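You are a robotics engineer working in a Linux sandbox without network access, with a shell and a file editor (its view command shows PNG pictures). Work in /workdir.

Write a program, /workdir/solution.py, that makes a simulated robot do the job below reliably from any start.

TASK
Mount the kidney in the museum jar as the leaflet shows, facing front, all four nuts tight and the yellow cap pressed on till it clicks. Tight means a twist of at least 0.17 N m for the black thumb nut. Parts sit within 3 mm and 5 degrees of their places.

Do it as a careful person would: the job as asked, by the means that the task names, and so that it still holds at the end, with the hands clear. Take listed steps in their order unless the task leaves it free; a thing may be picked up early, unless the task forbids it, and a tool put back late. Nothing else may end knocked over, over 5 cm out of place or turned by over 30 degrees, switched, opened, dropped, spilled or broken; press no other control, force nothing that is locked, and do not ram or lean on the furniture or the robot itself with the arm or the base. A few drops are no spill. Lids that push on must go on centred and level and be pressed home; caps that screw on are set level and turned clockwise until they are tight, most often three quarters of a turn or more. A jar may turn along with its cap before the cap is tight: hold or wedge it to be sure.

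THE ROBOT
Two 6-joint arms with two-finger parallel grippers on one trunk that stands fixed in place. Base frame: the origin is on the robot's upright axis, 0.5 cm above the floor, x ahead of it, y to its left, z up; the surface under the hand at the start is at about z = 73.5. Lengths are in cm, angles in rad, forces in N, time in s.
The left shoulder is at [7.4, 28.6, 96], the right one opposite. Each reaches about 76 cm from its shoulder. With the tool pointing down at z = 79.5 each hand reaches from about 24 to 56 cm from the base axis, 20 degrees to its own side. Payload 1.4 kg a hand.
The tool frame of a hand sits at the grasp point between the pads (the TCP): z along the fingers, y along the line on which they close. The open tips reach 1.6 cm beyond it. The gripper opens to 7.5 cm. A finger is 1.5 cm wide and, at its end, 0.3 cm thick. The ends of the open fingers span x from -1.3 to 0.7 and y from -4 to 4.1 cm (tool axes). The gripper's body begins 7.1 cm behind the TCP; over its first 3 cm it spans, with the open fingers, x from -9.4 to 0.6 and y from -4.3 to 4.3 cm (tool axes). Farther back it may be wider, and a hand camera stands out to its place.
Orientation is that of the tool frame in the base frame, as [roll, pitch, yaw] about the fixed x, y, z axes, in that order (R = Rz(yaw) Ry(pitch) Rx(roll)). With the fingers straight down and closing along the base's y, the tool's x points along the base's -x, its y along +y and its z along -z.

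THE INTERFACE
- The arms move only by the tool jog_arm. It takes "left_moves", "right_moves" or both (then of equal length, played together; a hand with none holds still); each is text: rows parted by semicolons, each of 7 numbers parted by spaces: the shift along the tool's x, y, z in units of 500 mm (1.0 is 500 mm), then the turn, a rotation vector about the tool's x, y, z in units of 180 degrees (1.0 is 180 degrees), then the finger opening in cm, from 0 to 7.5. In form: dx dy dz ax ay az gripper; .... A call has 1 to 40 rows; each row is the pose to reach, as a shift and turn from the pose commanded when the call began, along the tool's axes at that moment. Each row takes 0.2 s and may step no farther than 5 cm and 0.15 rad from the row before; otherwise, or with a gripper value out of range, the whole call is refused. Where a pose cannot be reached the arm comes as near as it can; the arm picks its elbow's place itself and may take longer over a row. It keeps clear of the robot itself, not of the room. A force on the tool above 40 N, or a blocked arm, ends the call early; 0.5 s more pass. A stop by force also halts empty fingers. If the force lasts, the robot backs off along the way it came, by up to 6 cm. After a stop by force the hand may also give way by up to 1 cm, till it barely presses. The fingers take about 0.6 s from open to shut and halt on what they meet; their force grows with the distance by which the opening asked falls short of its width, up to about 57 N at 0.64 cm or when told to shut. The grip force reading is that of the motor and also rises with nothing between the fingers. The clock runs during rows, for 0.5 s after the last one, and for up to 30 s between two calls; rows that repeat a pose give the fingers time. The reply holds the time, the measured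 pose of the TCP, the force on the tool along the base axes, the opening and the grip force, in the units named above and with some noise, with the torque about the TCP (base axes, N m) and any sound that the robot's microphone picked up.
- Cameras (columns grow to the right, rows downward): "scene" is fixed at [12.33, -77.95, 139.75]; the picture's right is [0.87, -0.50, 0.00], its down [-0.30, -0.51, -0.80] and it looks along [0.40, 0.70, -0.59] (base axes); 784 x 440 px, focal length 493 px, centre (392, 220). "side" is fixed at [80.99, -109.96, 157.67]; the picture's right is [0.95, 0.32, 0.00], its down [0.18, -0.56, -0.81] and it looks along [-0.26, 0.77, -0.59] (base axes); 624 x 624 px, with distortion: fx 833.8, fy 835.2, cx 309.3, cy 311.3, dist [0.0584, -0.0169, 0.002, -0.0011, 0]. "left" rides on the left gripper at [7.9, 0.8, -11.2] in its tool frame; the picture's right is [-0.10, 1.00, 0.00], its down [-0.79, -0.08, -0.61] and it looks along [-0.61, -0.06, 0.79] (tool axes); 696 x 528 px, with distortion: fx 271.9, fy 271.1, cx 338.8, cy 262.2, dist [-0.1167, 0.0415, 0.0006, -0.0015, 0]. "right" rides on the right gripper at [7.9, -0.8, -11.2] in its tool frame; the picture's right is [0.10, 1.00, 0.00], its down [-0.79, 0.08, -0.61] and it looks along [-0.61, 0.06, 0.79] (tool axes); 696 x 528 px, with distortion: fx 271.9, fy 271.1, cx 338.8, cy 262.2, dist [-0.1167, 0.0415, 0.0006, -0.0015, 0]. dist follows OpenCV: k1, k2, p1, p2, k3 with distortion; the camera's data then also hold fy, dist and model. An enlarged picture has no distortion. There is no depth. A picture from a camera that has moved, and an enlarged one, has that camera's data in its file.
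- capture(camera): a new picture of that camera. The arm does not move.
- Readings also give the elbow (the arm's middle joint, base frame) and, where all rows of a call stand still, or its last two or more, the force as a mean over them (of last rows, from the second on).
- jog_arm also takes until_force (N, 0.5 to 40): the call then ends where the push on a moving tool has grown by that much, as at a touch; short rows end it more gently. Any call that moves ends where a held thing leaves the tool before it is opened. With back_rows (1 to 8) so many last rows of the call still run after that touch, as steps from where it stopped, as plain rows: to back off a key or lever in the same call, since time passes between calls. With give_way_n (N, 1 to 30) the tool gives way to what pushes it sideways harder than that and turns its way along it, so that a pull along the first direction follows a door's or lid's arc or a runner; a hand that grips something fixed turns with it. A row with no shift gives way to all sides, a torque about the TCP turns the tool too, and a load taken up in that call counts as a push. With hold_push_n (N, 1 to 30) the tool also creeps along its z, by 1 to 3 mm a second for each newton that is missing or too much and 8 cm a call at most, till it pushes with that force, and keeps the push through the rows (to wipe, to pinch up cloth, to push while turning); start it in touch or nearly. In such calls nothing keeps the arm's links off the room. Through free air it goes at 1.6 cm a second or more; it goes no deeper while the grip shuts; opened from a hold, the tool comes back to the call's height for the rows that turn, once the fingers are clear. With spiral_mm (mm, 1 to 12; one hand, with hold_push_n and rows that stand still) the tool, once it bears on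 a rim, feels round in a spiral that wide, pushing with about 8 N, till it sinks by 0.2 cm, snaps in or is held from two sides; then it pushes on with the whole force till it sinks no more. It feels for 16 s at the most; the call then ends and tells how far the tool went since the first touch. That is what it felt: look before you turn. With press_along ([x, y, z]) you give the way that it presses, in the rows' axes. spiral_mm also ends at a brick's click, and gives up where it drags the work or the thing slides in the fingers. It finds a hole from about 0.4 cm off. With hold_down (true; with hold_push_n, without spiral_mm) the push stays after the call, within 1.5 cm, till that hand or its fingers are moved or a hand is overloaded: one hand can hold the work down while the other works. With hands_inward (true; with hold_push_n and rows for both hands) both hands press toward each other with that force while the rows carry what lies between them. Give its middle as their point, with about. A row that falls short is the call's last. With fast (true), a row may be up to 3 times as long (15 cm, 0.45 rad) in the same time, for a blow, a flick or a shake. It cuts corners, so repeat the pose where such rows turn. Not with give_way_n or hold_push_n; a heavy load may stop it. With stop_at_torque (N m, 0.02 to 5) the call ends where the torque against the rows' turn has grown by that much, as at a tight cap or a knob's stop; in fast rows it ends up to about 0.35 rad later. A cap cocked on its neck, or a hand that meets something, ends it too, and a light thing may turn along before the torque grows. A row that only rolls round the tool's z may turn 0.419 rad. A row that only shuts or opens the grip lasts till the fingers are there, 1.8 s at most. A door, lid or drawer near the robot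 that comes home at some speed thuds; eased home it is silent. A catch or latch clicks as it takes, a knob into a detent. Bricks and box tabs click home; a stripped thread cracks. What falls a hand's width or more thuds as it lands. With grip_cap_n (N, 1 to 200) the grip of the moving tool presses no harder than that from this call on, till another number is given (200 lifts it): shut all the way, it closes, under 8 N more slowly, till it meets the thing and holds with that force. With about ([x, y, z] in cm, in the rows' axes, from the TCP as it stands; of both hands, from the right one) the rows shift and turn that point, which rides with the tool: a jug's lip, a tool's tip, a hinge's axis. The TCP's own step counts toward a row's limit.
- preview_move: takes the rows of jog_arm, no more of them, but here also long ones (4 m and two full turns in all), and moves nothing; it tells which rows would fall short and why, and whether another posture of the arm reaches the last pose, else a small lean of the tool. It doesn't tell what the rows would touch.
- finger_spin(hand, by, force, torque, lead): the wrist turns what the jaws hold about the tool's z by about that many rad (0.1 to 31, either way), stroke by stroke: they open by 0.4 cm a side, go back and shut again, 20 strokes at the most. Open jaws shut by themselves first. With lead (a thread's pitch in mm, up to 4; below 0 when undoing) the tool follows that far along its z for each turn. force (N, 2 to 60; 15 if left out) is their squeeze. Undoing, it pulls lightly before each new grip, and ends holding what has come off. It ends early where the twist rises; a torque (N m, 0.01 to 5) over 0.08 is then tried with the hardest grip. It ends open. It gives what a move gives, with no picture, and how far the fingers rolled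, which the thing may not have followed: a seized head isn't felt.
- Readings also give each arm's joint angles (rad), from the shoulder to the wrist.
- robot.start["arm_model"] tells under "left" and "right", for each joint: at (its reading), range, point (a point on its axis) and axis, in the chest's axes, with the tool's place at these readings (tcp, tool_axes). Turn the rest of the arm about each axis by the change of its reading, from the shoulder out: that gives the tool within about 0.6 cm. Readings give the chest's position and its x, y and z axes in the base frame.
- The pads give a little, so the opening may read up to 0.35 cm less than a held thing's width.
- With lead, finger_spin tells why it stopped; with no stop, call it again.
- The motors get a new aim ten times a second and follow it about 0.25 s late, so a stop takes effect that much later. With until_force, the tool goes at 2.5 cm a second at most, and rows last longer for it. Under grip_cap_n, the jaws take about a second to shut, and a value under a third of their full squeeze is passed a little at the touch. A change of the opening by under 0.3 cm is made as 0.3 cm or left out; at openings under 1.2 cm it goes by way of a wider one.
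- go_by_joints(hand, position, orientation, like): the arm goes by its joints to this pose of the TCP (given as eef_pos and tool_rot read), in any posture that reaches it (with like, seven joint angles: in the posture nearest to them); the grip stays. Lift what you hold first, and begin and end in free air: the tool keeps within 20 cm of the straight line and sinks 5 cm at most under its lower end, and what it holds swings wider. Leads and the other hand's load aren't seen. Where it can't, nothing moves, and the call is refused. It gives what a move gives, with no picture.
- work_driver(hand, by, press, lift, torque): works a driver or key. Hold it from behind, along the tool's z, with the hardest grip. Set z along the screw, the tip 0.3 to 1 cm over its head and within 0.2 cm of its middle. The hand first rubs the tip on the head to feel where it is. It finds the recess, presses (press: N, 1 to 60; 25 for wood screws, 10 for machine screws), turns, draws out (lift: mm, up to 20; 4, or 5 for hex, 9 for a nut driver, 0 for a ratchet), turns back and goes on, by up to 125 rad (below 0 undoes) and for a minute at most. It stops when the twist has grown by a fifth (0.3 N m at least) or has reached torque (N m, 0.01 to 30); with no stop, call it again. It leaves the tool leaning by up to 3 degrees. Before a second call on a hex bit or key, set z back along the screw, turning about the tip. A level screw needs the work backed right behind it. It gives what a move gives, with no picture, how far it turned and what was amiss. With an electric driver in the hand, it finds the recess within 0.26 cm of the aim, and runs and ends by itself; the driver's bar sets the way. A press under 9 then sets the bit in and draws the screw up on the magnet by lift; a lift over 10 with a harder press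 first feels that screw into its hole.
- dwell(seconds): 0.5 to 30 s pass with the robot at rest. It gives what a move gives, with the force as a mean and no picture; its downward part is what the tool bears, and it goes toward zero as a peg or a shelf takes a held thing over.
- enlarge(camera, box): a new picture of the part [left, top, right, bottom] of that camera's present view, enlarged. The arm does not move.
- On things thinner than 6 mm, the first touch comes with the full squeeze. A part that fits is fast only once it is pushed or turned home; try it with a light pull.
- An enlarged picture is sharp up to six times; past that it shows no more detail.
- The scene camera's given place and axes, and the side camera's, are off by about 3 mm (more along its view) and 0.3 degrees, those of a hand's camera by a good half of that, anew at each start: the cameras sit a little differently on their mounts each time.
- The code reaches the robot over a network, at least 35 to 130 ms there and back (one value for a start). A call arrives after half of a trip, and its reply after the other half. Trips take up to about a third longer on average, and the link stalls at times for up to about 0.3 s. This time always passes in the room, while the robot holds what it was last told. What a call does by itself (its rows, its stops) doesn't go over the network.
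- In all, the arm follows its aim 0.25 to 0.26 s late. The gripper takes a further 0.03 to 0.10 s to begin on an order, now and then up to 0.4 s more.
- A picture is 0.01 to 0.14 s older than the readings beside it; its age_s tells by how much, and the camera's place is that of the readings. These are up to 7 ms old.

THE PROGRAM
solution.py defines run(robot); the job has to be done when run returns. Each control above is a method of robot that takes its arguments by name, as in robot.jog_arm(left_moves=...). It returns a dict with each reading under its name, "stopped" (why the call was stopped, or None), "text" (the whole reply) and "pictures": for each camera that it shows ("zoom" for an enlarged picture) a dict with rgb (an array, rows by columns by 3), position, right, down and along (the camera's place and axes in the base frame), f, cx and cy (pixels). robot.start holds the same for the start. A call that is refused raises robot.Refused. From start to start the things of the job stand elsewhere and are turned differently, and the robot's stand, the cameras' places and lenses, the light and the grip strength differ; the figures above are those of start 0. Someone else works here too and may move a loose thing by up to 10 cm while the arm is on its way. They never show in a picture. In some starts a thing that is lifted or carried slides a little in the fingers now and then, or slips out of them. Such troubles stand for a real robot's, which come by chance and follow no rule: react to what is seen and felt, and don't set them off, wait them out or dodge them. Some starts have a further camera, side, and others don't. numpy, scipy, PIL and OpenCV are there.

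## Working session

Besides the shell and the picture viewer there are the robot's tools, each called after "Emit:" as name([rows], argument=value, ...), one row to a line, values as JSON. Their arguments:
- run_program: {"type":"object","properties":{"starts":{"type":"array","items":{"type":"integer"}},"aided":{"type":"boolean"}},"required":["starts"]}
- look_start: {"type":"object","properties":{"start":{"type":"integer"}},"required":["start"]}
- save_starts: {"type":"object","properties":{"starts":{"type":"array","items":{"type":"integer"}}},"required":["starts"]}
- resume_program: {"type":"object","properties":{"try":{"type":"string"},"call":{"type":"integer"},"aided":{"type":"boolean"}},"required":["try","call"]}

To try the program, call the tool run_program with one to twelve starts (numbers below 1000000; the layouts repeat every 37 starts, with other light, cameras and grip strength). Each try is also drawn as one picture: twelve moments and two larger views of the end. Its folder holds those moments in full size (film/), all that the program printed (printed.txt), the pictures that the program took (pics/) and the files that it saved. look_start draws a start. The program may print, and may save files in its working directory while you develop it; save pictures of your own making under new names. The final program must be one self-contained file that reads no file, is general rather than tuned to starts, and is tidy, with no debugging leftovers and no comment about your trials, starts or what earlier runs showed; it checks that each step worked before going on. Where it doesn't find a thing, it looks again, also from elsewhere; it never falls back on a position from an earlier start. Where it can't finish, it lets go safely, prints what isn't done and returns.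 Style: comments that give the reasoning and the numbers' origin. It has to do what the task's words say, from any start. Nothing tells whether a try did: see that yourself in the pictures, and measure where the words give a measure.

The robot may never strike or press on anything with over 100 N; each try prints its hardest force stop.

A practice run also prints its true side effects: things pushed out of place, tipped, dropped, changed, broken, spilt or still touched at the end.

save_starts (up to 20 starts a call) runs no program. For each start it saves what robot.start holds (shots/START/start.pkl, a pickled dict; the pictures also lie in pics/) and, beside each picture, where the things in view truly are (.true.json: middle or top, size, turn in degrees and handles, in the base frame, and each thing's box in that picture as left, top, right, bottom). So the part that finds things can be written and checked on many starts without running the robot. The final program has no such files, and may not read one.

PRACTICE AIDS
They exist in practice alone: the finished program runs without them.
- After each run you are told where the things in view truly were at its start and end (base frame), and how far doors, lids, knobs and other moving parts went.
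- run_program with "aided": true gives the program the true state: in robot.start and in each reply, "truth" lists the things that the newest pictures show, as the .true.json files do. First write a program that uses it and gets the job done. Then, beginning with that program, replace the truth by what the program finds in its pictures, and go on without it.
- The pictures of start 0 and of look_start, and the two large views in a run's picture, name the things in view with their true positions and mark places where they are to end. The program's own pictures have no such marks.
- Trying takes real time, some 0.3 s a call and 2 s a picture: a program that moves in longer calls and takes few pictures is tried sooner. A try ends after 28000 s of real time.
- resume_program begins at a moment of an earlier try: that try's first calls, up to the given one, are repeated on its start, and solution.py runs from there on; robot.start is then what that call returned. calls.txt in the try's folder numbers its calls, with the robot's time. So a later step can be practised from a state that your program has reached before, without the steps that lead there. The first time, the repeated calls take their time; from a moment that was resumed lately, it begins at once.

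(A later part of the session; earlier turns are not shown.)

```bash
cd /workdir && cat L m; ./L 040.1 'STEP 6' 'zzzz' 220 | head -120
```

```text
#!/bin/bash
# usage: L run.start from-pattern [exclude-regex] [width]
d=$(ls -d /workdir/runs/${1/./*_start}); sed -n "/$2/,\$p" $d/log.txt | grep -Ev "CHECKPOINT|${3:-xxxxx}" | sed 's/  */ /g' | cut -c1-${4:-170}
#!/usr/bin/env python3
import sys,glob,cv2,numpy as np
# usage: m run cols width pattern...
run=glob.glob('/workdir/runs/'+sys.argv[1].replace('.','*_start')if'.'in sys.argv[1] else '/workdir/runs/%s_*'%sys.argv[1])[0]
cols,w=int(sys.argv[2]),int(sys.argv[3]); fs=[f for p in sys.argv[4:] for f in sorted(glob.glob(run+'/'+p+'*')) if f.endswith(('jpg','png'))]
h=int(w*524/696); o=[]
for f in fs:
    im=cv2.imread(f)
    if f.endswith(('_l.jpg','_r.jpg')): im=im[::-1,::-1]
    s=min(w/im.shape[1],h/im.shape[0]); im=cv2.resize(im,None,fx=s,fy=s,interpolation=cv2.INTER_AREA)[:h,:w]
    c=np.zeros((h,w,3),np.uint8); c[:im.shape[0],:im.shape[1]]=im; cv2.putText(c,f.split('/')[-1][:-4],(4,16),0,0.5,(0,255,255),1); o.append(c)
while len(o)%cols: o.append(o[0]*0)
cv2.imwrite('/workdir/v/m.jpg',np.vstack([np.hstack(o[i:i+cols]) for i in range(0,len(o),cols)]),[cv2.IMWRITE_JPEG_QUALITY,90])
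[167 217s] ===== STEP 6 the gasket on the jar clock 172.2
[167 217s] grip right 0.8351362872867885 (0.47 -4.05 1.29 | 180.0 25.0 -0.0)
[174 225s] o020 0.2s r:0.97 gasket (38.32 20.31 1.40 | 0.0 -0.0 -87.3) d0.10
[177 227s] o021 0.1s r:0.96 gasket (38.34 20.31 1.40 | 0.0 -0.0 -87.4) d0.02
[186 233s] shut 2.47
[195 251s] o022 1.3s r:0.92/0.74 l:0.88/0.77 s:0.98/0.81 gasket (-0.15 -4.05 0.96 | -179.7 24.8 0.1) d0.34; jar (53.88 -7.34 0.00 | 0.0 0.0 -79.2) d0.03
[195 251s] inspect [ 0.09 -0.11 4.14 -0.03 0.03 -0.39] doubt 0.016
[201 258s] o023 0.7s r:0.92/0.70 l:0.88/0.79 s:0.97/0.81 gasket (-0.15 -4.05 0.96 | -179.7 24.8 0.0) d0.00; jar (53.87 -7.34 0.00 | 0.0 0.0 -79.2) d0.01
[201 258s] inspect [ 0.07 -0.1 3.62 -0.32 -0.04 -0.02] doubt 0.014
[213 270s] o024 0.7s r:0.92/0.79 l:0.88/0.80 s:0.96/0.84 gasket (-0.15 -4.04 0.96 | -179.7 24.8 0.0) d0.01; jar (53.87 -7.32 0.00 | 0.0 0.0 -79.2) d0.02
[213 270s] inspect [ 0.05 -0.06 2.85 -0.26 -0.11 -0.31] doubt 0.015
[215 273s] lower 2.38 [-0.03 -0.04 2.16 -0.24 0.09 0.11]
[216 274s] lower 2.03 [ 0. -0.01 1.9 -0.06 0.02 0.06]
[217 276s] lower 1.68 [ 0.07 -0.1 1.56 -0.13 -0.01 0. ]
[218 277s] lower 1.33 [ 0.06 -0.01 1.2 -0.04 0.01 -0.09]
[219 278s] lower 0.13 [ 0. 0.07 0.82 0.65 0.2 -0.06]
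[220 279s] rub [ 0.05 -0.12 0.76 0.06 -0.11 -0.12]
[221 281s] rub [ 0.03 -0.07 0.8 -0. -0.13 -0.01]
[222 282s] rub [ 0.03 -0.07 0.73 -0.14 -0.17 0.09]
[223 283s] rub [ 0.01 -0.04 0.8 -0.13 -0.08 -0.11]
[224 285s] rub [-0.02 -0.08 0.7 -0.03 -0.16 0.14]
[232 294s] o025 0.8s r:0.92/0.78 l:0.86/0.80 s:0.97/0.85 gasket (-0.14 -4.05 0.97 | -179.8 24.8 0.1) d0.01; jar (53.86 -7.32 0.00 | 0.0 0.0 -79.2) d0.01
[232 294s] inspect [ 0.04 -0.03 3.01 -0.16 -0.15 -0.05] doubt 0.015
[233 296s] lower 2.38 [-0.04 -0.02 2.19 -0.16 0.12 -0.02]
[234 297s] lower 2.03 [ 0. -0.05 1.81 -0.13 0.05 -0.14]
[235 298s] lower 1.68 [ 0.01 -0.04 1.52 -0.08 -0.1 0.08]
[236 300s] lower 1.33 [-0.06 -0.02 1.19 -0.06 0.17 -0.01]
[237 301s] lower 0.13 [-0.06 0.01 0.78 0.58 0.3 -0.01]
[238 302s] rub [-0.01 -0.07 0.73 -0.08 0.03 0.08]
[239 304s] rub [-0.04 -0.08 0.73 0.06 0.07 0.01]
[240 305s] rub [-0.04 -0.06 0.73 -0.13 0.02 0.11]
[241 306s] rub [-0.03 -0.04 0.73 -0.12 0.02 0.1 ]
[242 308s] rub [-0.03 -0.02 0.76 -0.07 0.03 0.15]
[254 321s] o026 0.7s r:0.92/0.78 l:0.88/0.80 s:0.97/0.83 gasket (-0.14 -4.05 0.97 | -179.8 24.7 0.0) d0.00; jar (53.86 -7.32 0.00 | 0.0 0.0 -79.2) d0.00
[254 321s] inspect [ 0. -0.03 2.95 -0.23 0.06 -0.05] doubt 0.015
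[255 323s] lower 2.38 [ 0.07 0.06 2.66 0.34 -0.09 -0.17]
[256 324s] lower 2.03 [-0.05 0.02 2.23 0.05 0.23 0.2 ]
[257 325s] lower 1.68 [ 0.01 -0.04 1.8 0.19 0.05 0.07]
[258 326s] lower 1.33 [ 0.01 -0.02 1.48 0.09 0.12 0.04]
[259 327s] lower 0.13 [ 0.03 0.04 0.79 0.31 0.08 -0.07]
[260 328s] rub [ 0.04 -0.01 0.92 -0.1 -0.06 -0.05]
[261 331s] rub [ 0.05 -0.09 0.83 -0.2 -0.04 0.08]
[262 332s] rub [ 0.03 0.07 0.76 0.05 -0.03 -0.15]
[263 333s] rub [0.02 0.01 0.78 0.24 0.04 0.11]
[264 334s] rub [ 0.07 -0.07 0.75 -0.17 -0.09 -0.07]
[274 345s] o027 1.0s r:0.93/0.79 l:0.88/0.80 s:0.97/0.85 gasket (-0.14 -4.05 0.97 | -179.8 24.7 0.0) d0.00; jar (53.86 -7.32 0.00 | 0.0 0.0 -79.2) d0.00
[274 345s] inspect [-0.01 0. 2.95 -0.02 0.19 0.02] doubt 0.014
[275 347s] lower 2.38 [ 0.01 0.04 2.36 0.18 0.13 -0.07]
[276 348s] lower 2.03 [ 0.06 -0.05 1.88 -0.14 -0.02 -0.17]
[277 349s] lower 1.68 [-0. -0.06 1.66 -0.11 -0.06 0.14]
[278 350s] lower 1.33 [-0.01 0.02 1.68 0.3 0.06 -0.02]
[279 351s] rub [ 0.04 -0.09 1.53 -0.1 -0.08 -0.04]
[280 352s] lower 0.13 [-0.05 0.11 0.81 0.53 0.22 -0.02]
[281 354s] rub [ 0.05 -0.09 0.79 -0.15 -0.08 -0.06]
[282 355s] rub [ 0. 0.09 0.73 -0.21 -0.08 -0.14]
[283 356s] rub [ 0.01 0.09 0.76 0.18 -0.06 0.11]
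[284 357s] rub [ 0.02 0.04 0.78 0.07 -0.05 0.11]
[285 358s] rub [0.01 0.03 0.81 0.45 0.03 0.07]
[295 368s] o028 0.7s r:0.93/0.79 l:0.87/0.82 s:0.97/0.82 gasket (-0.14 -4.05 0.97 | -179.9 24.6 0.1) d0.00; jar (53.85 -7.31 0.00 | 0.0 0.0 -79.2) d0.01
[295 368s] inspect [-0. 0.02 3.03 0.11 0.1 -0.03] doubt 0.014
[296 370s] lower 2.38 [-0.03 0.09 2.53 0.28 0.14 -0.02]
[297 370s] lower 2.03 [ 0. 0.06 1.96 0.17 0.12 -0.03]
[298 371s] lower 1.68 [ 0.04 0.1 1.69 0.25 -0.05 -0.03]
[299 372s] lower 1.33 [ 0.03 -0.08 1.24 0.01 0.08 -0.03]
[300 373s] lower 0.13 [ 0.03 0.02 0.71 0.19 0.05 -0.12]
[301 375s] rub [ 0.01 -0.02 0.72 -0.08 -0. 0.24]
[302 376s] rub [ 0.06 0.02 0.79 0.03 -0.06 -0.19]
[303 377s] rub [ 0.01 -0.03 0.72 -0.34 -0.06 0.14]
[304 378s] rub [ 0.08 0.14 0.81 0.2 -0.28 -0.12]
[305 379s] rub [-0.03 0.01 0.76 0.18 -0.28 0.02]
[318 392s] o029 0.7s r:0.92/0.78 l:0.90/0.81 s:0.96/0.83 gasket (-0.14 -4.05 0.97 | -179.9 24.7 0.0) d0.00; jar (53.85 -7.31 0.00 | 0.0 0.0 -79.2) d0.00
[318 392s] inspect [-0.06 0.08 3.11 0.21 0.22 0. ] doubt 0.014
[326 401s] lower 2.38 [-0.03 0.17 2.72 0.38 0.04 -0.02]
[327 401s] rub [ 0.02 -0.12 2.73 -0.28 -0.06 -0.02]
[328 402s] rub [ 0.01 0.16 2.66 -0.16 -0.06 -0.06]
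[329 404s] lower 2.03 [ 0.01 0.09 2.05 -0.02 -0.02 -0.14]
[330 405s] lower 1.68 [ 0.03 0.03 1.78 -0.1 0.01 0.02]
[331 406s] lower 1.33 [ 0.04 0.01 1.55 0. -0.03 -0.06]
[332 407s] lower 0.13 [-0.03 0.02 0.77 0.76 0.14 0.02]
[333 408s] rub [ 0.02 -0.01 0.76 -0.33 -0.2 0.09]
[334 409s] rub [ 0.01 0.05 0.76 -0.04 -0.02 -0.14]
[335 411s] rub [ 0.04 -0.06 0.73 -0.09 -0.15 0.13]
[336 412s] rub [ 0.04 -0.06 0.74 -0.05 -0.17 0.13]
[337 413s] rub [ 0.02 -0.03 0.77 0. -0.15 0.11]
[342 418s] o030 0.8s r:0.93/0.78 l:0.89/0.80 s:0.98/0.82 gasket (-0.15 -4.05 0.97 | -180.0 24.4 -0.0) d0.00; jar (53.85 -7.30 0.00 | 0.0 0.0 -79.2) d0.01
[342 418s] inspect [ 0.06 0.05 3.18 0.13 0.22 -0.09] doubt 0.014
[345 422s] lower 2.38 [-0.07 0.02 2.32 -0.05 0.19 -0.01]
[346 423s] lower 2.03 [ 0.04 0.01 2.24 0.06 -0.1 -0.04]
[347 424s] lower 1.68 [-0.02 0.04 1.68 0.13 0.15 0.01]
[348 425s] lower 1.33 [ 0.06 0.05 1.46 0.06 -0.16 -0.06]
[349 426s] lower 0.13 [-0.06 0.12 0.82 0.68 0.27 -0.11]
[350 427s] rub [ 0. -0.01 0.87 0.09 0.02 0.25]
[351 428s] rub [ 0.04 -0.06 0.74 -0.31 -0.14 -0.14]
[352 430s] rub [-0.01 -0.05 0.77 -0.07 -0.01 0.22]
[353 431s] rub [ 0.05 -0.02 0.72 -0.12 -0.09 -0.25]
[354 432s] rub [ 0.03 -0.03 0.75 -0.03 -0.11 0.11]
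[359 437s] o031 0.8s r:0.92/0.78 l:0.89/0.80 s:0.97/0.82 gasket (-0.15 -4.05 0.97 | -180.0 24.4 0.0) d0.00; jar (53.85 -7.30 0.00 | 0.0 0.0 -79.2) d0.00
[359 437s] inspect [-0.04 0.03 3.18 0.13 0.1 -0.03] doubt 0.014
[363 442s] lower 2.38 [ 0.01 -0.05 2.3 -0.07 0.08 -0.06]
[364 443s] lower 2.03 [ 0.05 -0.05 2.1 -0.04 -0.09 -0.05]
[365 444s] lower 1.68 [ 0.05 -0.03 1.8 -0.04 -0.07 -0.2 ]
[366 445s] lower 1.33 [-0. -0.04 1.25 -0.15 0.06 0.05]
[367 446s] lower 0.13 [ 0.02 -0.04 0.8 0.54 0.1 -0.18]
[368 448s] rub [-0.09 -0.08 0.84 -0.06 -0.03 0.19]
[369 449s] rub [-0. -0.04 0.75 -0.27 -0.17 0.21]
[370 450s] rub [ 0.01 -0.06 0.72 -0.13 -0.09 -0.15]
[371 451s] rub [-0.03 -0.04 0.77 -0.15 -0.08 0.22]
[372 453s] rub [ 0.01 -0.06 0.76 -0.25 -0.09 -0.05]
[373 454s] TROUBLE the gasket won't go down
[378 463s] o032 0.2s l:0.91 holder (57.25 17.66 -0.00 | 0.0 -0.0 -65.7) d0.12
[381 466s] o033 0.3s l:0.80 s:0.76 jar (53.85 -7.29 0.00 | 0.0 -0.0 -79.2) d0.01
[384 468s] o034 0.2s l:0.76 s:0.76 lid (65.35 -30.55 -0.00 | -0.0 -0.0 -11.2) d0.01
[387 471s] o035 0.1s l:0.96 s:0.97 cap (51.37 -34.58 -0.00 | 0.0 0.0 180.0) d0.01
[390 473s] o036 0.2s l:0.90 s:0.95 nut (47.80 -26.62 -0.00 | 0.0 0.0 180.0) d0.01
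[393 476s] o037 0.2s l:0.89 s:0.95 nut (40.30 -24.72 -0.00 | 0.0 0.0 -180.0) d0.01
[396 478s] o038 0.2s l:0.89 s:0.96 nut (43.94 -30.47 -0.00 | 0.0 0.0 180.0) d0.01
[399 481s] o039 0.2s l:0.91 s:0.94 nut (35.10 -16.11 0.00 | 0.0 0.0 180.0) d0.00
[406 491s] o040 0.6s r:0.92/0.72 l:0.91/0.81 gasket (-0.15 -4.04 0.97 | -179.9 24.3 0.1) d0.00; jar (53.84 -7.28 0.00 | 0.0 0.0 -79.1) d0.01
[406 491s] inspect [-0.04 0.01 3.92 -0.03 -0.01 0.06] doubt 0.019
[417 503s] o041 0.6s r:0.92/0.80 l:0.91/0.83 gasket (-0.14 -4.05 0.98 | -179.9 24.4 0.1) d0.01; jar (53.84 -7.28 0.00 | 0.0 0.0 -79.2) d0.00
```

```bash
cd /workdir && cat p/8_job.py
```

```text
# ---------------------------------------------------------------------------
# The job.
# ---------------------------------------------------------------------------

class Job(Slider):
    NUT_GRIP = 1.1         # the pads' height on a nut: the fingertips then clear the lid by 3 mm
    NUT_OPENING = 3.6
    # A nut is tight from 0.17 N m. Friction and noise add up to 0.08 to the reading; the jar turns along at 0.6.
    TIGHT, AMPLY_TIGHT = 0.27, 0.33

    def __init__(self, robot):
        super().__init__(robot)
        self.snapped = False

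    # -- How each part is held and where it goes ------------------------------

    def sheet_fitting(self, sheet):
        """By the top edge, where the hand keeps clear of the kidney and of the jar's studs. There is no
        room to open the fingers inside the jar, so the sheet slides the last bit down its groove alone."""
        x, heading, lean = grid((-4.3, -3.3, -1.5, 1.5, 3.3, 4.3), (0, np.pi), np.arange(30, 88, 3) * DEG).T
        grips, hand = shift(x, 0, SHEET_HEIGHT - 0.45) @ leaning(heading, lean), hand_balls(1.1)
        seat, free = shift(0, REAR_GROOVE if sheet is self.plate else FRONT_GROOVE, JAR_FLOOR), 2.0
        tools = shift(z=free) @ seat @ grips
        room = np.minimum(box_distance(apply(tools, hand[:, :3]), self.jar.shape.boxes),
                          box_distance(apply(grips, hand[:, :3]), sheet.shape.boxes)) - hand[:, 3]
        room = np.c_[room, hand_shape(1.1).distance(apply(inv(tools), self.jar.shape.points)) + 0.1]
        return Fitting([sheet], grips[room.min(1) > 0.1], 0.45, 50, seat[None], grid(both(5.1), [0], [0]),
                       FLANGE_TOP - JAR_FLOOR, free, spots=((-2, 0, SHEET_HEIGHT), (2, 0, SHEET_HEIGHT)))

    def gasket_fitting(self):
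        """Across the middle of a long side. On its rest the fingertips can reach past it."""
        y, heading, lean = grid(both(4.05), [0, np.pi], np.arange(15, 56, 2.5) * DEG).T
        z = max(GASKET_THICKNESS, PAD_HEIGHT - (self.gasket.pose - self.table.pose)[2, 3])
        return Fitting([self.gasket], shift(0, y, z) @ leaning(heading, lean), 2.5, 15,
                       shift(z=FLANGE_TOP) @ turn("z", [0, np.pi]), np.c_[STUDS, np.zeros(4)], STUD_TOP - FLANGE_TOP, 0.3,
                       spots=tuple(grid(both(4.3), both(4.05), [GASKET_THICKNESS])))

    def lid_fitting(self):
        """By the neck."""
        z = FLANGE_TOP + GASKET_THICKNESS
        return Fitting([self.lid], round_grips(2.0), 2.0, 45,
                       shift(z=z) @ turn("z", [0, np.pi]), np.c_[STUDS, np.zeros(4)], STUD_TOP - z, 0)

    def nut_fitting(self, stud):
        loose = [nut for nut in self.nuts if nut.placed and nut.parent is not self.jar]
        return Fitting(loose, round_grips(1.0), NUT_WIDTH, 30, shift(*stud, LID_TOP) @ ANY_TURN, np.zeros((1, 3)),
                       STUD_TOP - LID_TOP, THREAD_START, THREAD_START)

    def cap_fitting(self):
        seat = shift(*self.lid.value[:2, 3], LID_TOP - LID_THICKNESS + NECK_TOP - CAP_DEPTH)
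        return Fitting([self.cap], round_grips(1.0), 2.7, 15, seat @ ANY_TURN, np.zeros((1, 3)),
                       CAP_DEPTH, 0.3, CAP_SNAP)

    # -- Making the work reachable ---------------------------------------------

    def nearer_arm(self, thing):
        return min(self.arms, key=lambda arm: norm((arm.shoulder.pose - thing.pose)[:3, 3]))

    def jar_ease(self, fittings):
        """A function that gives, for poses of the jar, the least ease in fitting any of these parts."""
        tasks = []
        for fitting in fittings:
            ease, arm, thing, _ = self.best_grip(fitting)
            if ease < self.EASY:
                arm = self.nearer_arm(thing)
            if ease > self.EASY or thing.parent is not self.holder:
                taking = self.ease_of_taking(arm, thing, fitting)
                fitting = replace(fitting, grips=fitting.grips[taking > min(taking.max() - 0.4, self.EASY)])
            tasks.append((arm, fitting))
        return lambda poses: np.min([self.ease_at_jar(*task, poses, self.holder.pose).max(-1) for task in tasks], 0)

    def turn_jar_for_sheets(self):
        ease_at = self.jar_ease(map(self.sheet_fitting, self.family(self.holder)[1:]))
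        if ease_at(self.jar.pose) < self.EASY:
            self.bring_in_reach(self.jar, ease_at, 0, 40)

    def turn_jar_for_closing(self):
        """With the lid on, the jar can't be held by its flange any more: this is how it will end."""
        ease_at = self.jar_ease([self.gasket_fitting(), self.lid_fitting()])
        if ease_at(self.jar.pose) < self.EASY or self.far(self.jar, self.jar.pose) > 0.8:
            self.bring_in_reach(self.jar, ease_at, 0, 20)

    def turn_holder(self):
        """Turn the holder so that the nearer arm can take its sheets with grips that also do at the jar."""
        arm = self.nearer_arm(self.holder)
        fittings = [self.sheet_fitting(sheet) for sheet in self.family(self.holder)[1:]]

        def ease_of(fitting, poses):
            tools = shift(z=[[0], [self.RISE]]) @ fitting.things[0].value @ fitting.grips
            taking = arm.solve(poses[..., None, None, :, :] @ tools)[1].min(-2)
            return np.minimum(taking, self.ease_at_jar(arm, fitting, self.jar.pose, poses) + 0.5).max(-1)
        self.bring_in_reach(self.holder, lambda poses: np.min([ease_of(f, poses) for f in fittings], 0), 8, 84)

    def draw_lid(self, inward):
        """Where the lid's neck lies too far out, draw it 3 cm nearer. The fingertips would slide on its
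        glass, so the hand is rolled a little and hooks the corner of one into the nearest hole."""
        holes = np.c_[STUDS, np.full(4, LID_THICKNESS)]
        opening, corner = 3.0, (0.45, -1.62, 1.6)
        grips = round_grips(0) @ shift(*PAD) @ turn("z", 12 * DEG) @ inv(shift(*corner))
        arm, tool = self.point_at(self.lid, holes[np.argmax(apply(self.lid.pose, holes) @ inward)], grips, opening, 4)
        for way in np.arange(-0.3, 3.1, 0.3):
            arm.kick(shift(*way * inward) @ tool, np.clip(2 * way, 0, 2) * inward - [0, 0, 3])
            log('draw', way, (arm.pose - tool)[:3, 3], arm.force)
        self.lid.value = shift(*(arm.pose - tool)[:2, 3] / 2) @ self.lid.value
        self.lid.may_slide(1.2)
        self.withdraw(arm)
        self.confirm([self.lid], self.eyes(arm))

    # -- The steps. Each can be begun anew after a mishap. -----------------------

    def find_fingers(self):
        for arm in self.arms:
            arm.find_fingers()

    def find_all(self):
        """Find what stands on the table. Where someone else has moved a thing, that is its place from now on."""
        before = {thing: thing.pose for thing in self.homes if thing is not self.sliding}
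        things = [self.gasket, self.holder, self.jar, self.lid, self.cap, *self.nuts]
        self.survey([thing for thing in things if thing.parent is self.table or not thing.placed])
        for thing in self.holder, self.jar:
            if thing not in self.homes or thing in before and norm((thing.pose - before[thing])[:2, 3]) > 2.5:
                self.homes[thing] = thing.pose
        self.sliding = None

    def on_seat(self, fitting):
        """The part that is on that seat or over it, if any."""
        name, place = (fitting.things + self.nuts)[0].name, fitting.seats[0][:2, 3]
        return next((t for t in self.family(self.jar) if t.name == name and norm(t.value[:2, 3] - place) < 1.5), None)

    def sits(self, thing, fitting):
        """Parts have to be within 3 mm and 5 degrees of their places. A round one that is cocked stands high."""
        step = min((gap(seat, thing.value) for seat in fitting.seats), key=lambda step: abs(step[5]))
        return norm(step[:2]) < 0.25 and step[2] < fitting.rest + 0.15 and (thing.round or norm(step[3:]) < 4 * DEG)

    def fit(self, fitting):
        """Bring a part to its seat, unless one is there already, and check that it sits. One that
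        doesn't is pushed down lightly, or taken and put on anew where it has no spot for that."""
        thing = self.on_seat(fitting)
        if not thing or not (self.sits(thing, fitting) or fitting.spots):
            arm = next((arm for arm in self.arms if arm.held), None)
            arm = arm or self.fetch(replace(fitting, things=[thing]) if thing else fitting)
            thing = arm.held
            self.place(arm, fitting)
        elif not self.sits(thing, fitting):
            self.press(thing, fitting, max(fitting.spots, key=lambda spot: apply(thing.pose, [spot])[0, 2]), 4)
        if not self.sits(thing, fitting):
            raise Trouble(f"the {thing.name} doesn't sit right")
        return thing

    def fit_sheet(self, sheet):
        if not sheet.known:
            raise Trouble(f"the {sheet.name} has fallen, and can't be taken up lying flat")
        fitting = self.sheet_fitting(sheet)
        if sheet.parent is self.holder and self.best_grip(fitting)[0] < self.EASY:
            self.turn_jar_for_sheets()
            if self.best_grip(fitting)[0] < self.EASY:
                self.turn_holder()
        self.fit(fitting)
        sheet.tracked = False      # in its groove it can't move, and it shows badly through the glass

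    def fit_lid(self):
        arm, fitting = self.nearer_arm(self.lid), self.lid_fitting()
        for _ in range(3):
            ease = self.comfort(arm, self.lid.pose @ fitting.grips, ignoring=self.things, spare=0.1)
            if self.lid.parent is self.table and ease.max() < 1.0:
                self.draw_lid(np.r_[unit((arm.shoulder.pose - self.lid.pose)[:2, 3]), 0])
        self.fit(fitting)

    def round_nut(self, nut, headings, lean):
        return shift(*nut.pose[:3, 3] + [0, 0, self.NUT_GRIP]) @ leaning(headings, lean)

    def plan_stroke(self, nut):
        """The wrists can't point straight down at the jar's top. A hand turns a nut by swinging round it,
        leaning; this finds the arm, lean and clockwise headings of the longest such stroke."""
        headings = np.arange(168, -169, -8) * DEG
        raised = shift(z=LID_TOP + THREAD_START - nut.value[2, 3])
        options = []
        for arm in self.arms:
            for lean in np.arange(20, 57, 4) * DEG:
                ease = self.comfort(arm, raised @ self.round_nut(nut, headings, lean), self.NUT_OPENING, [nut], THREAD_START)
                runs = np.split(headings, np.flatnonzero(np.r_[True, ease[1:] < 0.5]))
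                options.append((arm, lean, max(runs, key=len)[1:]))
        arm, lean, headings = max(options, key=lambda option: len(option[2]) - 4 * abs(option[1] - 35 * DEG))
        if len(headings) < 4:
            raise Trouble("neither hand can turn the nut")
        return arm, lean, headings

    def gap_under(self, nut, arm):
        """By sight, how far a nut still is from the lid."""
        around = apply(nut.pose, grid(both(3), both(3), (-1.5, 2)))
        self.confirm([nut], self.eyes(arm), around)
        log('gap %.3f' % (nut.value[2, 3] - LID_TOP))
        return nut.value[2, 3] - LID_TOP

    def swing_back(self, arm, postures):
        """Open the fingers and go back to the first of a stroke's postures."""
        arm.fingers(self.NUT_OPENING)
        arm.follow(postures[norm(postures - arm.q).argmin()::-1], 7)

    def run_down(self, nut, arm, lean, headings):
        """Turn a nut down to the lid with a grip so light that the fingers slip when it gets there."""
        force, idle = 14, 0
        per_stroke = PITCH * np.ptp(headings) / (2 * np.pi)
        left = self.gap_under(nut, arm)
        while left > 0.015:
            count = int(np.clip(left / per_stroke, 1, 6))
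            nut.value = shift(z=-min(left, count * per_stroke) / 2) @ nut.value
            nut.loosen([0.01, 0.01, count * per_stroke / 2, 0.01, 0.01, 0])
            for _ in range(count):
                poses = self.round_nut(nut, headings, lean)
                postures = arm.solve(poses)[0]
                arm.settle(poses[0], within=0.15, tries=3)
                self.pinch(arm, nut, NUT_WIDTH, force)
                with suppress(Slipped):
                    arm.follow(postures, 7)
                self.swing_back(arm, postures)
            before, left = left, self.gap_under(nut, arm)
            if before - left < 0.4 * count * per_stroke:
                if left < 0.04:
                    return
                force, idle = force + 8, idle + 1
                if idle == 4:
                    raise Trouble("the nut doesn't go down its thread")

    def twist(self, arm, postures):
        """Turn a gripped nut in small steps, and return the most twist that lasted for three of them. It
        shows in the torque reading and, at 9 N m a rad, in how far the soft wrist stays behind its command."""
        twists, most = [0, 0], 0
        with suppress(Slipped):
            for posture in postures[1:]:
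                arm.play([posture + arm.trim] * 4)
                twists.append(min(arm.torque[2], 9 * (jacobian(arm.q) @ (arm.q - posture))[5]))
                log('twist %.2f' % twists[-1], arm.torque[2], arm.width)
                most = max(most, np.mean(twists[-3:]))
                if most > self.AMPLY_TIGHT:
                    break
        return most

    def tighten(self, nut, arm, lean, headings):
        """With the hardest grip, turn on till the nut is tight, by a full turn at most."""
        for _ in range(int(2 * np.pi / np.ptp(headings)) + 1):
            poses, before = self.round_nut(nut, headings, lean), self.jar.pose
            postures = arm.solve(poses)[0]
            arm.settle(poses[0], within=0.12)
            self.pinch(arm, nut, NUT_WIDTH, 200)
            twist = self.twist(arm, postures)
            self.swing_back(arm, postures)
            self.jar.may_slide(0.15)
            nut.loosen([0, 0, 0.02, 0, 0, 0])
            left = self.gap_under(nut, arm)
            if twist > self.TIGHT:
                if left > 0.06:
                    raise Trouble("the nut jams above the lid")
                return
            if abs(gap(before, self.jar.pose)[5]) > 5 * DEG:
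                raise Trouble("the jar turns along with the nut")
        raise Trouble("the nut doesn't get tight")

    def fit_nut(self, stud):
        nut = self.fit(self.nut_fitting(stud))
        arm, lean, headings = self.plan_stroke(nut)
        log('stroke', arm.side, lean / DEG, headings[[0, -1]] / DEG)
        poses = self.round_nut(nut, headings, lean)
        arm.fingers(self.NUT_OPENING)
        self.travel(arm, shift(z=2) @ poses[len(poses) // 2], poses)
        self.gap_under(nut, arm)
        poses = self.round_nut(nut, headings[len(headings) // 2::-1], lean)
        arm.settle(shift(z=1.3) @ poses[0], within=0.15)
        arm.glide(poses[0])
        arm.follow(arm.solve(poses)[0])
        self.run_down(nut, arm, lean, headings)
        self.tighten(nut, arm, lean, headings)
        self.withdraw(arm)

    def fit_cap(self):
        fitting = self.cap_fitting()
        self.fit(fitting)
        self.snapped |= self.press(self.cap, fitting, (0, 0, CAP_HEIGHT), 32)      # push fits take up to about 25 N
        if self.offset(self.cap, fitting.seats[0])[2] > CAP_SNAP * (0.8 if self.snapped else 0.3):
            raise Trouble("the cap hasn't clicked home")

    def finish(self):
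        for arm in self.arms:
            self.park(arm)

    def steps(self):
        yield "finding the fingertips", self.find_fingers
        yield "finding the parts", self.find_all
        yield "the blue plate in the rear groove", lambda: self.fit_sheet(self.plate)
        yield "the kidney mount in the front groove", lambda: self.fit_sheet(self.mount)
        yield "putting the holder back", lambda: self.put_back(self.holder)
        yield "turning the jar for its lid", self.turn_jar_for_closing
        yield "the gasket on the jar", lambda: self.fit(self.gasket_fitting())
        yield "the lid on the gasket", self.fit_lid
        for number, stud in enumerate(STUDS, 1):
            yield f"nut {number} on and tight", lambda stud=stud: self.fit_nut(stud)
        yield "the cap pressed on", self.fit_cap
        yield "clearing the hands", self.finish

    # -- Mishaps -----------------------------------------------------------------

    def trace(self, thing, arm):
        """Look whether a part that has slipped out lies on its seat or back where it came from."""
        last = thing.pose
        thing.placed = False
        for parent, T in self.landings:
            if norm((parent.pose @ T - last)[:2, 3]) < 2:
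                saved = self.belief.save()
                thing.put(parent, T, on_table(0.6, 0 if thing.round else 0.06) if parent is self.table else self.slip(thing))
                if found(self.look(self.eyes(arm), self.group(thing))[thing]):
                    return
                self.belief.restore(saved)

    def recover(self):
        """Get the hands out from among the things, and find out anew where everything is."""
        self.on_reply(self.robot.dwell(seconds=1.5))
        for arm in self.arms:
            thing = arm.held
            if thing and arm.width < 0.08:
                arm.held = None
                arm.fingers(4.5)
                self.trace(thing, arm)
            elif thing:
                thing.loosen(2 * self.slip(thing))
            elif arm.opening < arm.width - 0.1:
                arm.fingers(min(arm.width + 1.2, 7.5))
            for _ in range(4):
                if self.room(arm, arm.q, ignoring=[self.other(arm)]) < 1.5:
                    self.withdraw(arm)
        self.find_all()

    def attempt(self, step):
        """Do a step, beginning it anew after a mishap. Tells whether it got done."""
        for tries in range(5):
            try:
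                if tries:
                    self.recover()
                step()
                return True
            except (Trouble, self.robot.Refused) as trouble:
                print(f"Mishap: {trouble}")
        return False

    def set_down(self, arm):
        """Put a held part back where it came from, and let go."""
        if arm.held:
            parent, T = self.landings[0]
            tool = parent.pose @ T @ inv(arm.held.value)
            self.travel(arm, shift(z=self.RISE) @ tool)
            arm.settle(shift(z=self.RISE) @ tool)
            arm.glide(tool, 0.7)
            arm.held.put(parent, T, self.slip(arm.held))
            arm.held = None
        arm.fingers(min(arm.width + 1.2, 7.5))
        self.withdraw(arm)

    def give_up(self):
        for action in self.set_down, self.park:
            for arm in self.arms:
                try:
                    action(arm)
                except (Trouble, self.robot.Refused) as trouble:
                    print(f"Mishap: {trouble}")


def run(robot):
    job = Job(robot)
    steps = list(job.steps())
    for done, (_, step) in enumerate(steps):
        if not job.attempt(step):
            job.give_up()
            print("Not done: " + "; ".join(name for name, _ in steps[done:]))
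            return
    print("The kidney is mounted and the jar is closed.")
```

```bash
cd /workdir && cat p/6_hands.py
```

```text
# ---------------------------------------------------------------------------
# Handling: taking a thing, bringing it over its seat, and lowering it.
# ---------------------------------------------------------------------------

@dataclass
class Fitting:
    """How a part goes onto the jar. Heights count from its seat."""
    things: list           # any of these will do
    grips: np.ndarray      # tool poses on the part
    width: float           # of the part between the fingers
    force: float
    seats: np.ndarray      # the part's poses on the jar, all equally good
    keys: np.ndarray       # points of the part that have to meet their places
    entry: float           # the height at which it can first catch on something
    free: float            # the height at which it is let go
    rest: float = 0.0      # the height at which it then lies
    spots: tuple = ()      # where it can be pushed down if it sticks


ANY_TURN = turn("z", np.arange(0, 360, 12) * DEG)


def round_grips(height, leans=range(20, 61, 4)):
    """Grips on an upright round thing from every side."""
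    heading, lean = grid(np.arange(-180, 180, 6) * DEG, np.array(leans) * DEG).T
    return shift(z=height) @ leaning(heading, lean)


def merit_of(grips, ease):
    """Ease is worth having up to 3; beyond that, the more upright and the nearer the middle the better."""
    return np.where(ease > 0.1, ease.clip(None, 3) - np.arccos(-grips[:, 2, 2]) - 0.15 * norm(grips[:, :2, 3]), -np.inf)


class Handler(Bench):
    EASY = 0.7         # the ease that leaves room for the corrections of a fine move
    SPARE = 1.8        # how much wider than a thing the fingers open
    RISE = 3.5         # the height from which they come down on it; the holder's slots are 2.6 deep

    def __init__(self, robot):
        super().__init__(robot)
        self.landings = []     # where the held part came from and where it goes, each as (parent, pose)

    def comfort(self, arm, poses, opening=None, ignoring=(), spare=0.0):
        """For each pose its ease, cut down where the arm has little clearance beyond `spare`."""
        q, ease = arm.solve(poses)
        reached = ease > 0
        if reached.any():
            room = self.room(arm, q[reached], opening, (*ignoring, self.table, self.other(arm)), load=False)
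            ease[reached] = np.minimum(ease[reached], 4 * (room - spare))
        return ease

    def from_above(self, arm, thing, poses, ease):
        """The ease of poses at a thing, cut down where the arm has less than 4 cm of room to come down to them."""
        ease, fair = np.minimum(ease, arm.solve(shift(z=self.RISE) @ poses)[1]), ease > 0
        if fair.any():
            above = arm.solve(shift(z=[[self.RISE], [2 * self.RISE]]) @ poses[fair])[0]
            room = self.room(arm, above, 4.0, [thing, self.table, self.other(arm)], load=False).min(0)
            ease[fair] = np.minimum(ease[fair], 1.6 * np.sqrt(room.clip(0.5, None) - 0.5))
        return ease

    def eyes(self, arm):
        return [arm.camera, self.other(arm).camera, self.scene]

    def ease_at_jar(self, arm, fitting, jar, holder):
        """For each grip, its ease in fitting the part with the jar and the holder at these poses.
        One of the two may be an array of poses."""
        heights = np.array([fitting.free, fitting.entry + 1.5])
        tools = shift(z=heights)[:, None, None] @ fitting.seats[:, None] @ fitting.grips
        ease = arm.solve(jar[..., None, None, None, :, :] @ tools)[1].min(-3)
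        if fitting.things == [self.plate]:      # the camera hangs low under the hand, and the other sheet still stands there
            on_mount = (inv(holder @ self.mount.value) @ jar)[..., None, None, :, :] @ tools[0]
            clear = box_distance(apply(on_mount, CAMERA_BALLS[:, :3]), self.mount.shape.boxes) - CAMERA_BALLS[:, 3]
            ease = np.minimum(ease, clear.min(-1) - 0.3)
        return ease.max(-2)

    def ease_of_taking(self, arm, thing, fitting):
        poses = thing.pose @ fitting.grips
        return self.from_above(arm, thing, poses, self.comfort(arm, poses, fitting.width + self.SPARE, [thing], 0.1))

    def best_grip(self, fitting):
        """The ease, arm, thing and grip that serve best both to take the part and to fit it."""
        options = []
        for arm in self.arms:
            at_jar = self.ease_at_jar(arm, fitting, self.jar.pose, self.holder.pose)
            for thing in fitting.things:
                ease = np.minimum(at_jar, self.ease_of_taking(arm, thing, fitting))
                merit = merit_of(fitting.grips, ease)
                options.append((merit.max(), ease[merit.argmax()], arm, thing, fitting.grips[merit.argmax()]))
        return max(options, key=lambda option: option[0])[1:]

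    def pinch(self, arm, thing, width, force):
        """Shut the fingers on a thing. Their pads give, so the opening reads a little under its width."""
        arm.fingers(0, force)
        if not max(width - 0.45, 0.08) < arm.width < width + 0.35:
            raise Trouble(f"the fingers shut to {arm.width:.2f} cm on the {thing.name}")

    def fetch(self, fitting):
        """Come down on a part from above, looking on the way, shut the fingers on it and lift it."""
        ease, arm, thing, grip = self.best_grip(fitting)
        log('grip', arm.side, ease, short(grip))
        if ease <= 0.1:
            raise Trouble(f"neither hand can bring the {thing.name} to the jar")
        arm.fingers(fitting.width + self.SPARE)
        self.travel(arm, shift(z=self.RISE) @ thing.pose @ grip, [thing.pose @ grip])
        for height in self.RISE, 0.4:
            arm.settle(shift(z=height) @ thing.pose @ grip, within=0.12)
            self.confirm(self.group(thing)[:1], [arm.camera])
        arm.settle(thing.pose @ grip)
        T = inv(arm.pose) @ thing.pose
        self.pinch(arm, thing, fitting.width, fitting.force)
        log('shut', arm.width)
        self.landings = [(thing.parent, thing.value)]
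        thing.put(arm.tool, T, self.slip(thing))
        arm.held = thing
        arm.glide(shift(z=self.RISE) @ arm.pose, 1.0)
        return arm

    def slip(self, thing):
        """How far a thing may shift and turn in the fingers unnoticed. A sheet stays flat between them."""
        if thing in (self.plate, self.mount):
            return np.array([0.2, 0.06, 0.2, 0.012, 0.04, 0.01])
        return np.array([0.2, 0.2, 0.2, 0.04, 0.04, 0 if thing.round else 0.04])

    def offset(self, thing, seat):
        """How far a thing is shifted and turned from its seat on the jar."""
        return gap(self.jar.pose @ seat, thing.pose)

    def over(self, arm, seat, height):
        """The tool pose that holds the thing at a height over its seat."""
        return self.jar.pose @ shift(z=height) @ seat @ inv(arm.held.value)

    def inspect(self, arm, thing, seat, fitting):
        """Look at a part and at the top of the jar round its seat."""
        around = np.vstack([apply(self.jar.pose @ seat @ shift(*d), fitting.keys)
                            for d in grid(both(1.5), both(1.5), fitting.entry + np.array([-2.5, 0.5]))])
        self.confirm([thing, self.jar], self.eyes(arm), np.vstack([around, apply(thing.pose, thing.shape.points)]))
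        log('inspect', self.offset(thing, seat) * [1, 1, 1, 57, 57, 57], 'doubt %.3f' % self.belief.doubt(thing, self.jar, fitting.keys))

    def align(self, arm, seat, fitting, height, within):
        """By sight, bring the key points of the held part to a height straight over their places."""
        thing, keys = arm.held, fitting.keys
        for _ in range(4):
            arm.settle(self.over(arm, seat, height), apply(thing.value, keys), within)
            thing.loosen(self.slip(thing) / 4)
            self.inspect(arm, thing, seat, fitting)
            miss = apply(inv(self.jar.pose @ seat) @ thing.pose, keys) - keys
            if norm(miss[:, :2]).max() < 2 * within and abs(miss[:, 2] - height).max() < 0.25:
                return

    def lower(self, arm, seat, fitting):
        """Lower the held part by steps, and tell whether it came all the way. The arm is soft, so a part
        that catches merely stays behind; it is then rubbed lightly toward its place till it sinks."""
        thing, height = arm.held, fitting.entry
        while height > fitting.free - 0.2:
            height = max(height - (0.35 if height > fitting.entry - 1.3 else 1.2), fitting.free - 0.2)
            arm.kick(self.over(arm, seat, height))
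            log('lower %.2f' % height, self.offset(thing, seat) * [1, 1, 1, 57, 57, 57])
            for rubs in range(6):
                x, y, z = self.offset(thing, seat)[:3]
                if z < max(height, fitting.free) + 0.3:
                    break
                if rubs == 5:
                    return False
                arm.kick(self.over(arm, seat @ shift(-0.6 * x, -0.6 * y), z), [0, 0, -0.7 - 0.15 * rubs])
                log('  rub', self.offset(thing, seat) * [1, 1, 1, 57, 57, 57])
        return True

    def place(self, arm, fitting):
        """Put the held part on its seat and let go. The arm trembles by about a millimetre as it
        moves, which is as much as the parts allow: one that catches is lifted and tried again."""
        thing = arm.held
        ease = np.min([self.comfort(arm, self.over(arm, fitting.seats, fitting.entry + 1.5)),
                       self.comfort(arm, self.over(arm, fitting.seats, fitting.free), spare=-0.6)], 0)
        seat = fitting.seats[ease.argmax()]
        self.landings[1:] = [(self.jar, shift(z=fitting.rest) @ seat)]
        later = [self.over(arm, seat, height) for height in (fitting.entry, fitting.free)]
        self.travel(arm, self.over(arm, seat, fitting.entry + 1.5), later)
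        mouth = apply(self.jar.pose @ shift(z=fitting.entry) @ seat, fitting.keys)
        self.watch(self.other(arm), np.vstack([mouth + d for d in grid(both(0.8), both(0.8), [0.3])]),
                   mouth.mean(0) - arm.camera.pose[:3, 3], later, (15 if thing.round else 30) * DEG)
        self.align(arm, seat, fitting, fitting.entry + 1.0, 0.15)
        for _ in range(8):
            self.align(arm, seat, fitting, fitting.entry + 0.3, 0.08)
            arm.settle(self.over(arm, seat, fitting.entry + 0.3), apply(thing.value, fitting.keys), 0.07)
            if self.lower(arm, seat, fitting):
                break
            arm.glide(self.over(arm, seat, fitting.entry + 0.4))
            thing.loosen(self.slip(thing))
        else:
            raise Trouble(f"the {thing.name} won't go down")
        arm.fingers(fitting.width + 0.65)
        thing.put(*self.landings[1], [0.05, 0.05, 0.3, 0.02, 0.02, 0 if thing.round else 0.01])
        arm.held = None
        self.withdraw(arm)
        self.inspect(arm, thing, seat, fitting)

    def point_at(self, thing, spot, grips, opening, force):
        """Bring a hand just over a spot on a thing, in one of some poses round it, such that it can press
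        down there with a force. Returns the arm, and the pose at which it touches."""
        def at_spot():
            return shift(*apply(thing.pose, [spot])[0])

        poses, options = at_spot() @ grips, []
        for arm in self.arms:
            q = arm.solve(poses)[0]
            told = q + [arm.wind_up(posture, [0, 0, -force]) for posture in q]
            ease = np.min([self.comfort(arm, shift(z=1.5) @ poses, opening, spare=0.5), arm.solve(arm.pose_at(told))[1],
                           self.comfort(arm, poses, opening, self.things)], 0)
            merit = merit_of(grips, self.from_above(arm, thing, poses, ease))
            options.append((merit.max(), arm, grips[merit.argmax()]))
        merit, arm, grip = max(options, key=lambda option: option[0])
        if merit == -np.inf:
            raise Trouble(f"neither hand can press on the {thing.name}")
        arm.fingers(opening, 20)
        self.travel(arm, shift(z=1.5) @ at_spot() @ grip)
        for cameras in self.eyes(arm), [arm.camera]:
            self.confirm([thing], cameras)
            arm.settle(shift(z=0.4) @ at_spot() @ grip, [inv(grip)[:3, 3]])
        return arm, at_spot() @ grip

    def press(self, thing, fitting, spot, most):
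        """Press down on a spot of a part, harder and harder till it snaps home or the force is at
        its most, then see where it sits. Tells whether it snapped."""
        arm, tool = self.point_at(thing, spot, round_grips(PAD_HEIGHT - 0.15), 0, most)
        self.heard, force, snapped = "", 0, False
        while force < most and not snapped and norm((tool - arm.pose)[:2, 3]) < 0.8:
            force += 2
            arm.kick(tool, [0, 0, -force])
            snapped = bool(re.search("snap|click", self.heard))
            log('press', force, (arm.pose - tool)[:3, 3], arm.force)
        self.withdraw(arm)
        thing.loosen(self.slip(thing))
        self.inspect(arm, thing, fitting.seats[0], fitting)
        return snapped

    def withdraw(self, arm):
        """Lift a hand out from among the things: straight up if it can, else drawing back as well."""
        back = unit((arm.shoulder.pose - arm.pose)[:2, 3])
        poses = np.array([shift(*back * b, up) @ arm.pose for up in (self.RISE, 2) for b in (0, 0.7, -0.7, 2, -2)])
        arm.back_off(poses[arm.solve(poses)[1].clip(None, 0.1).argmax()])
```

```bash
cd /workdir && ls runs/040_start1 | head -80 | tr '\n' ' '; ./m 040.1 3 520 o024 o025
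```

```text
calls.txt cp_02.pkl cp_03.pkl cp_04.pkl cp_05.pkl cp_06.pkl film film.png g01_gasket.pkl g02_holder.pkl g03_jar.pkl g04_lid.pkl g05_cap.pkl g06_nut.pkl g07_nut.pkl g08_nut.pkl g09_nut.pkl log.txt o001_l.jpg o001_r.jpg o002_l.jpg o002_r.jpg o003_l.jpg o003_r.jpg o003_s.jpg o004_l.jpg o004_r.jpg o004_s.jpg o005_l.jpg o005_r.jpg o005_s.jpg o006_l.jpg o006_r.jpg o006_s.jpg o007_l.jpg o007_r.jpg o007_s.jpg o008_l.jpg o008_r.jpg o008_s.jpg o009_l.jpg o009_r.jpg o009_s.jpg o010_l.jpg o011_l.jpg o012_l.jpg o012_r.jpg o012_s.jpg o013_l.jpg o013_r.jpg o013_s.jpg o014_l.jpg o014_r.jpg o014_s.jpg o015_l.jpg o016_l.jpg o017_l.jpg o017_r.jpg o017_s.jpg o018_l.jpg o018_r.jpg o018_s.jpg o019_l.jpg o019_r.jpg o019_s.jpg o020_r.jpg o021_r.jpg o022_l.jpg o022_r.jpg o022_s.jpg o023_l.jpg o023_r.jpg o023_s.jpg o024_l.jpg o024_r.jpg o024_s.jpg o025_l.jpg o025_r.jpg o025_s.jpg o026_l.jpg 
```

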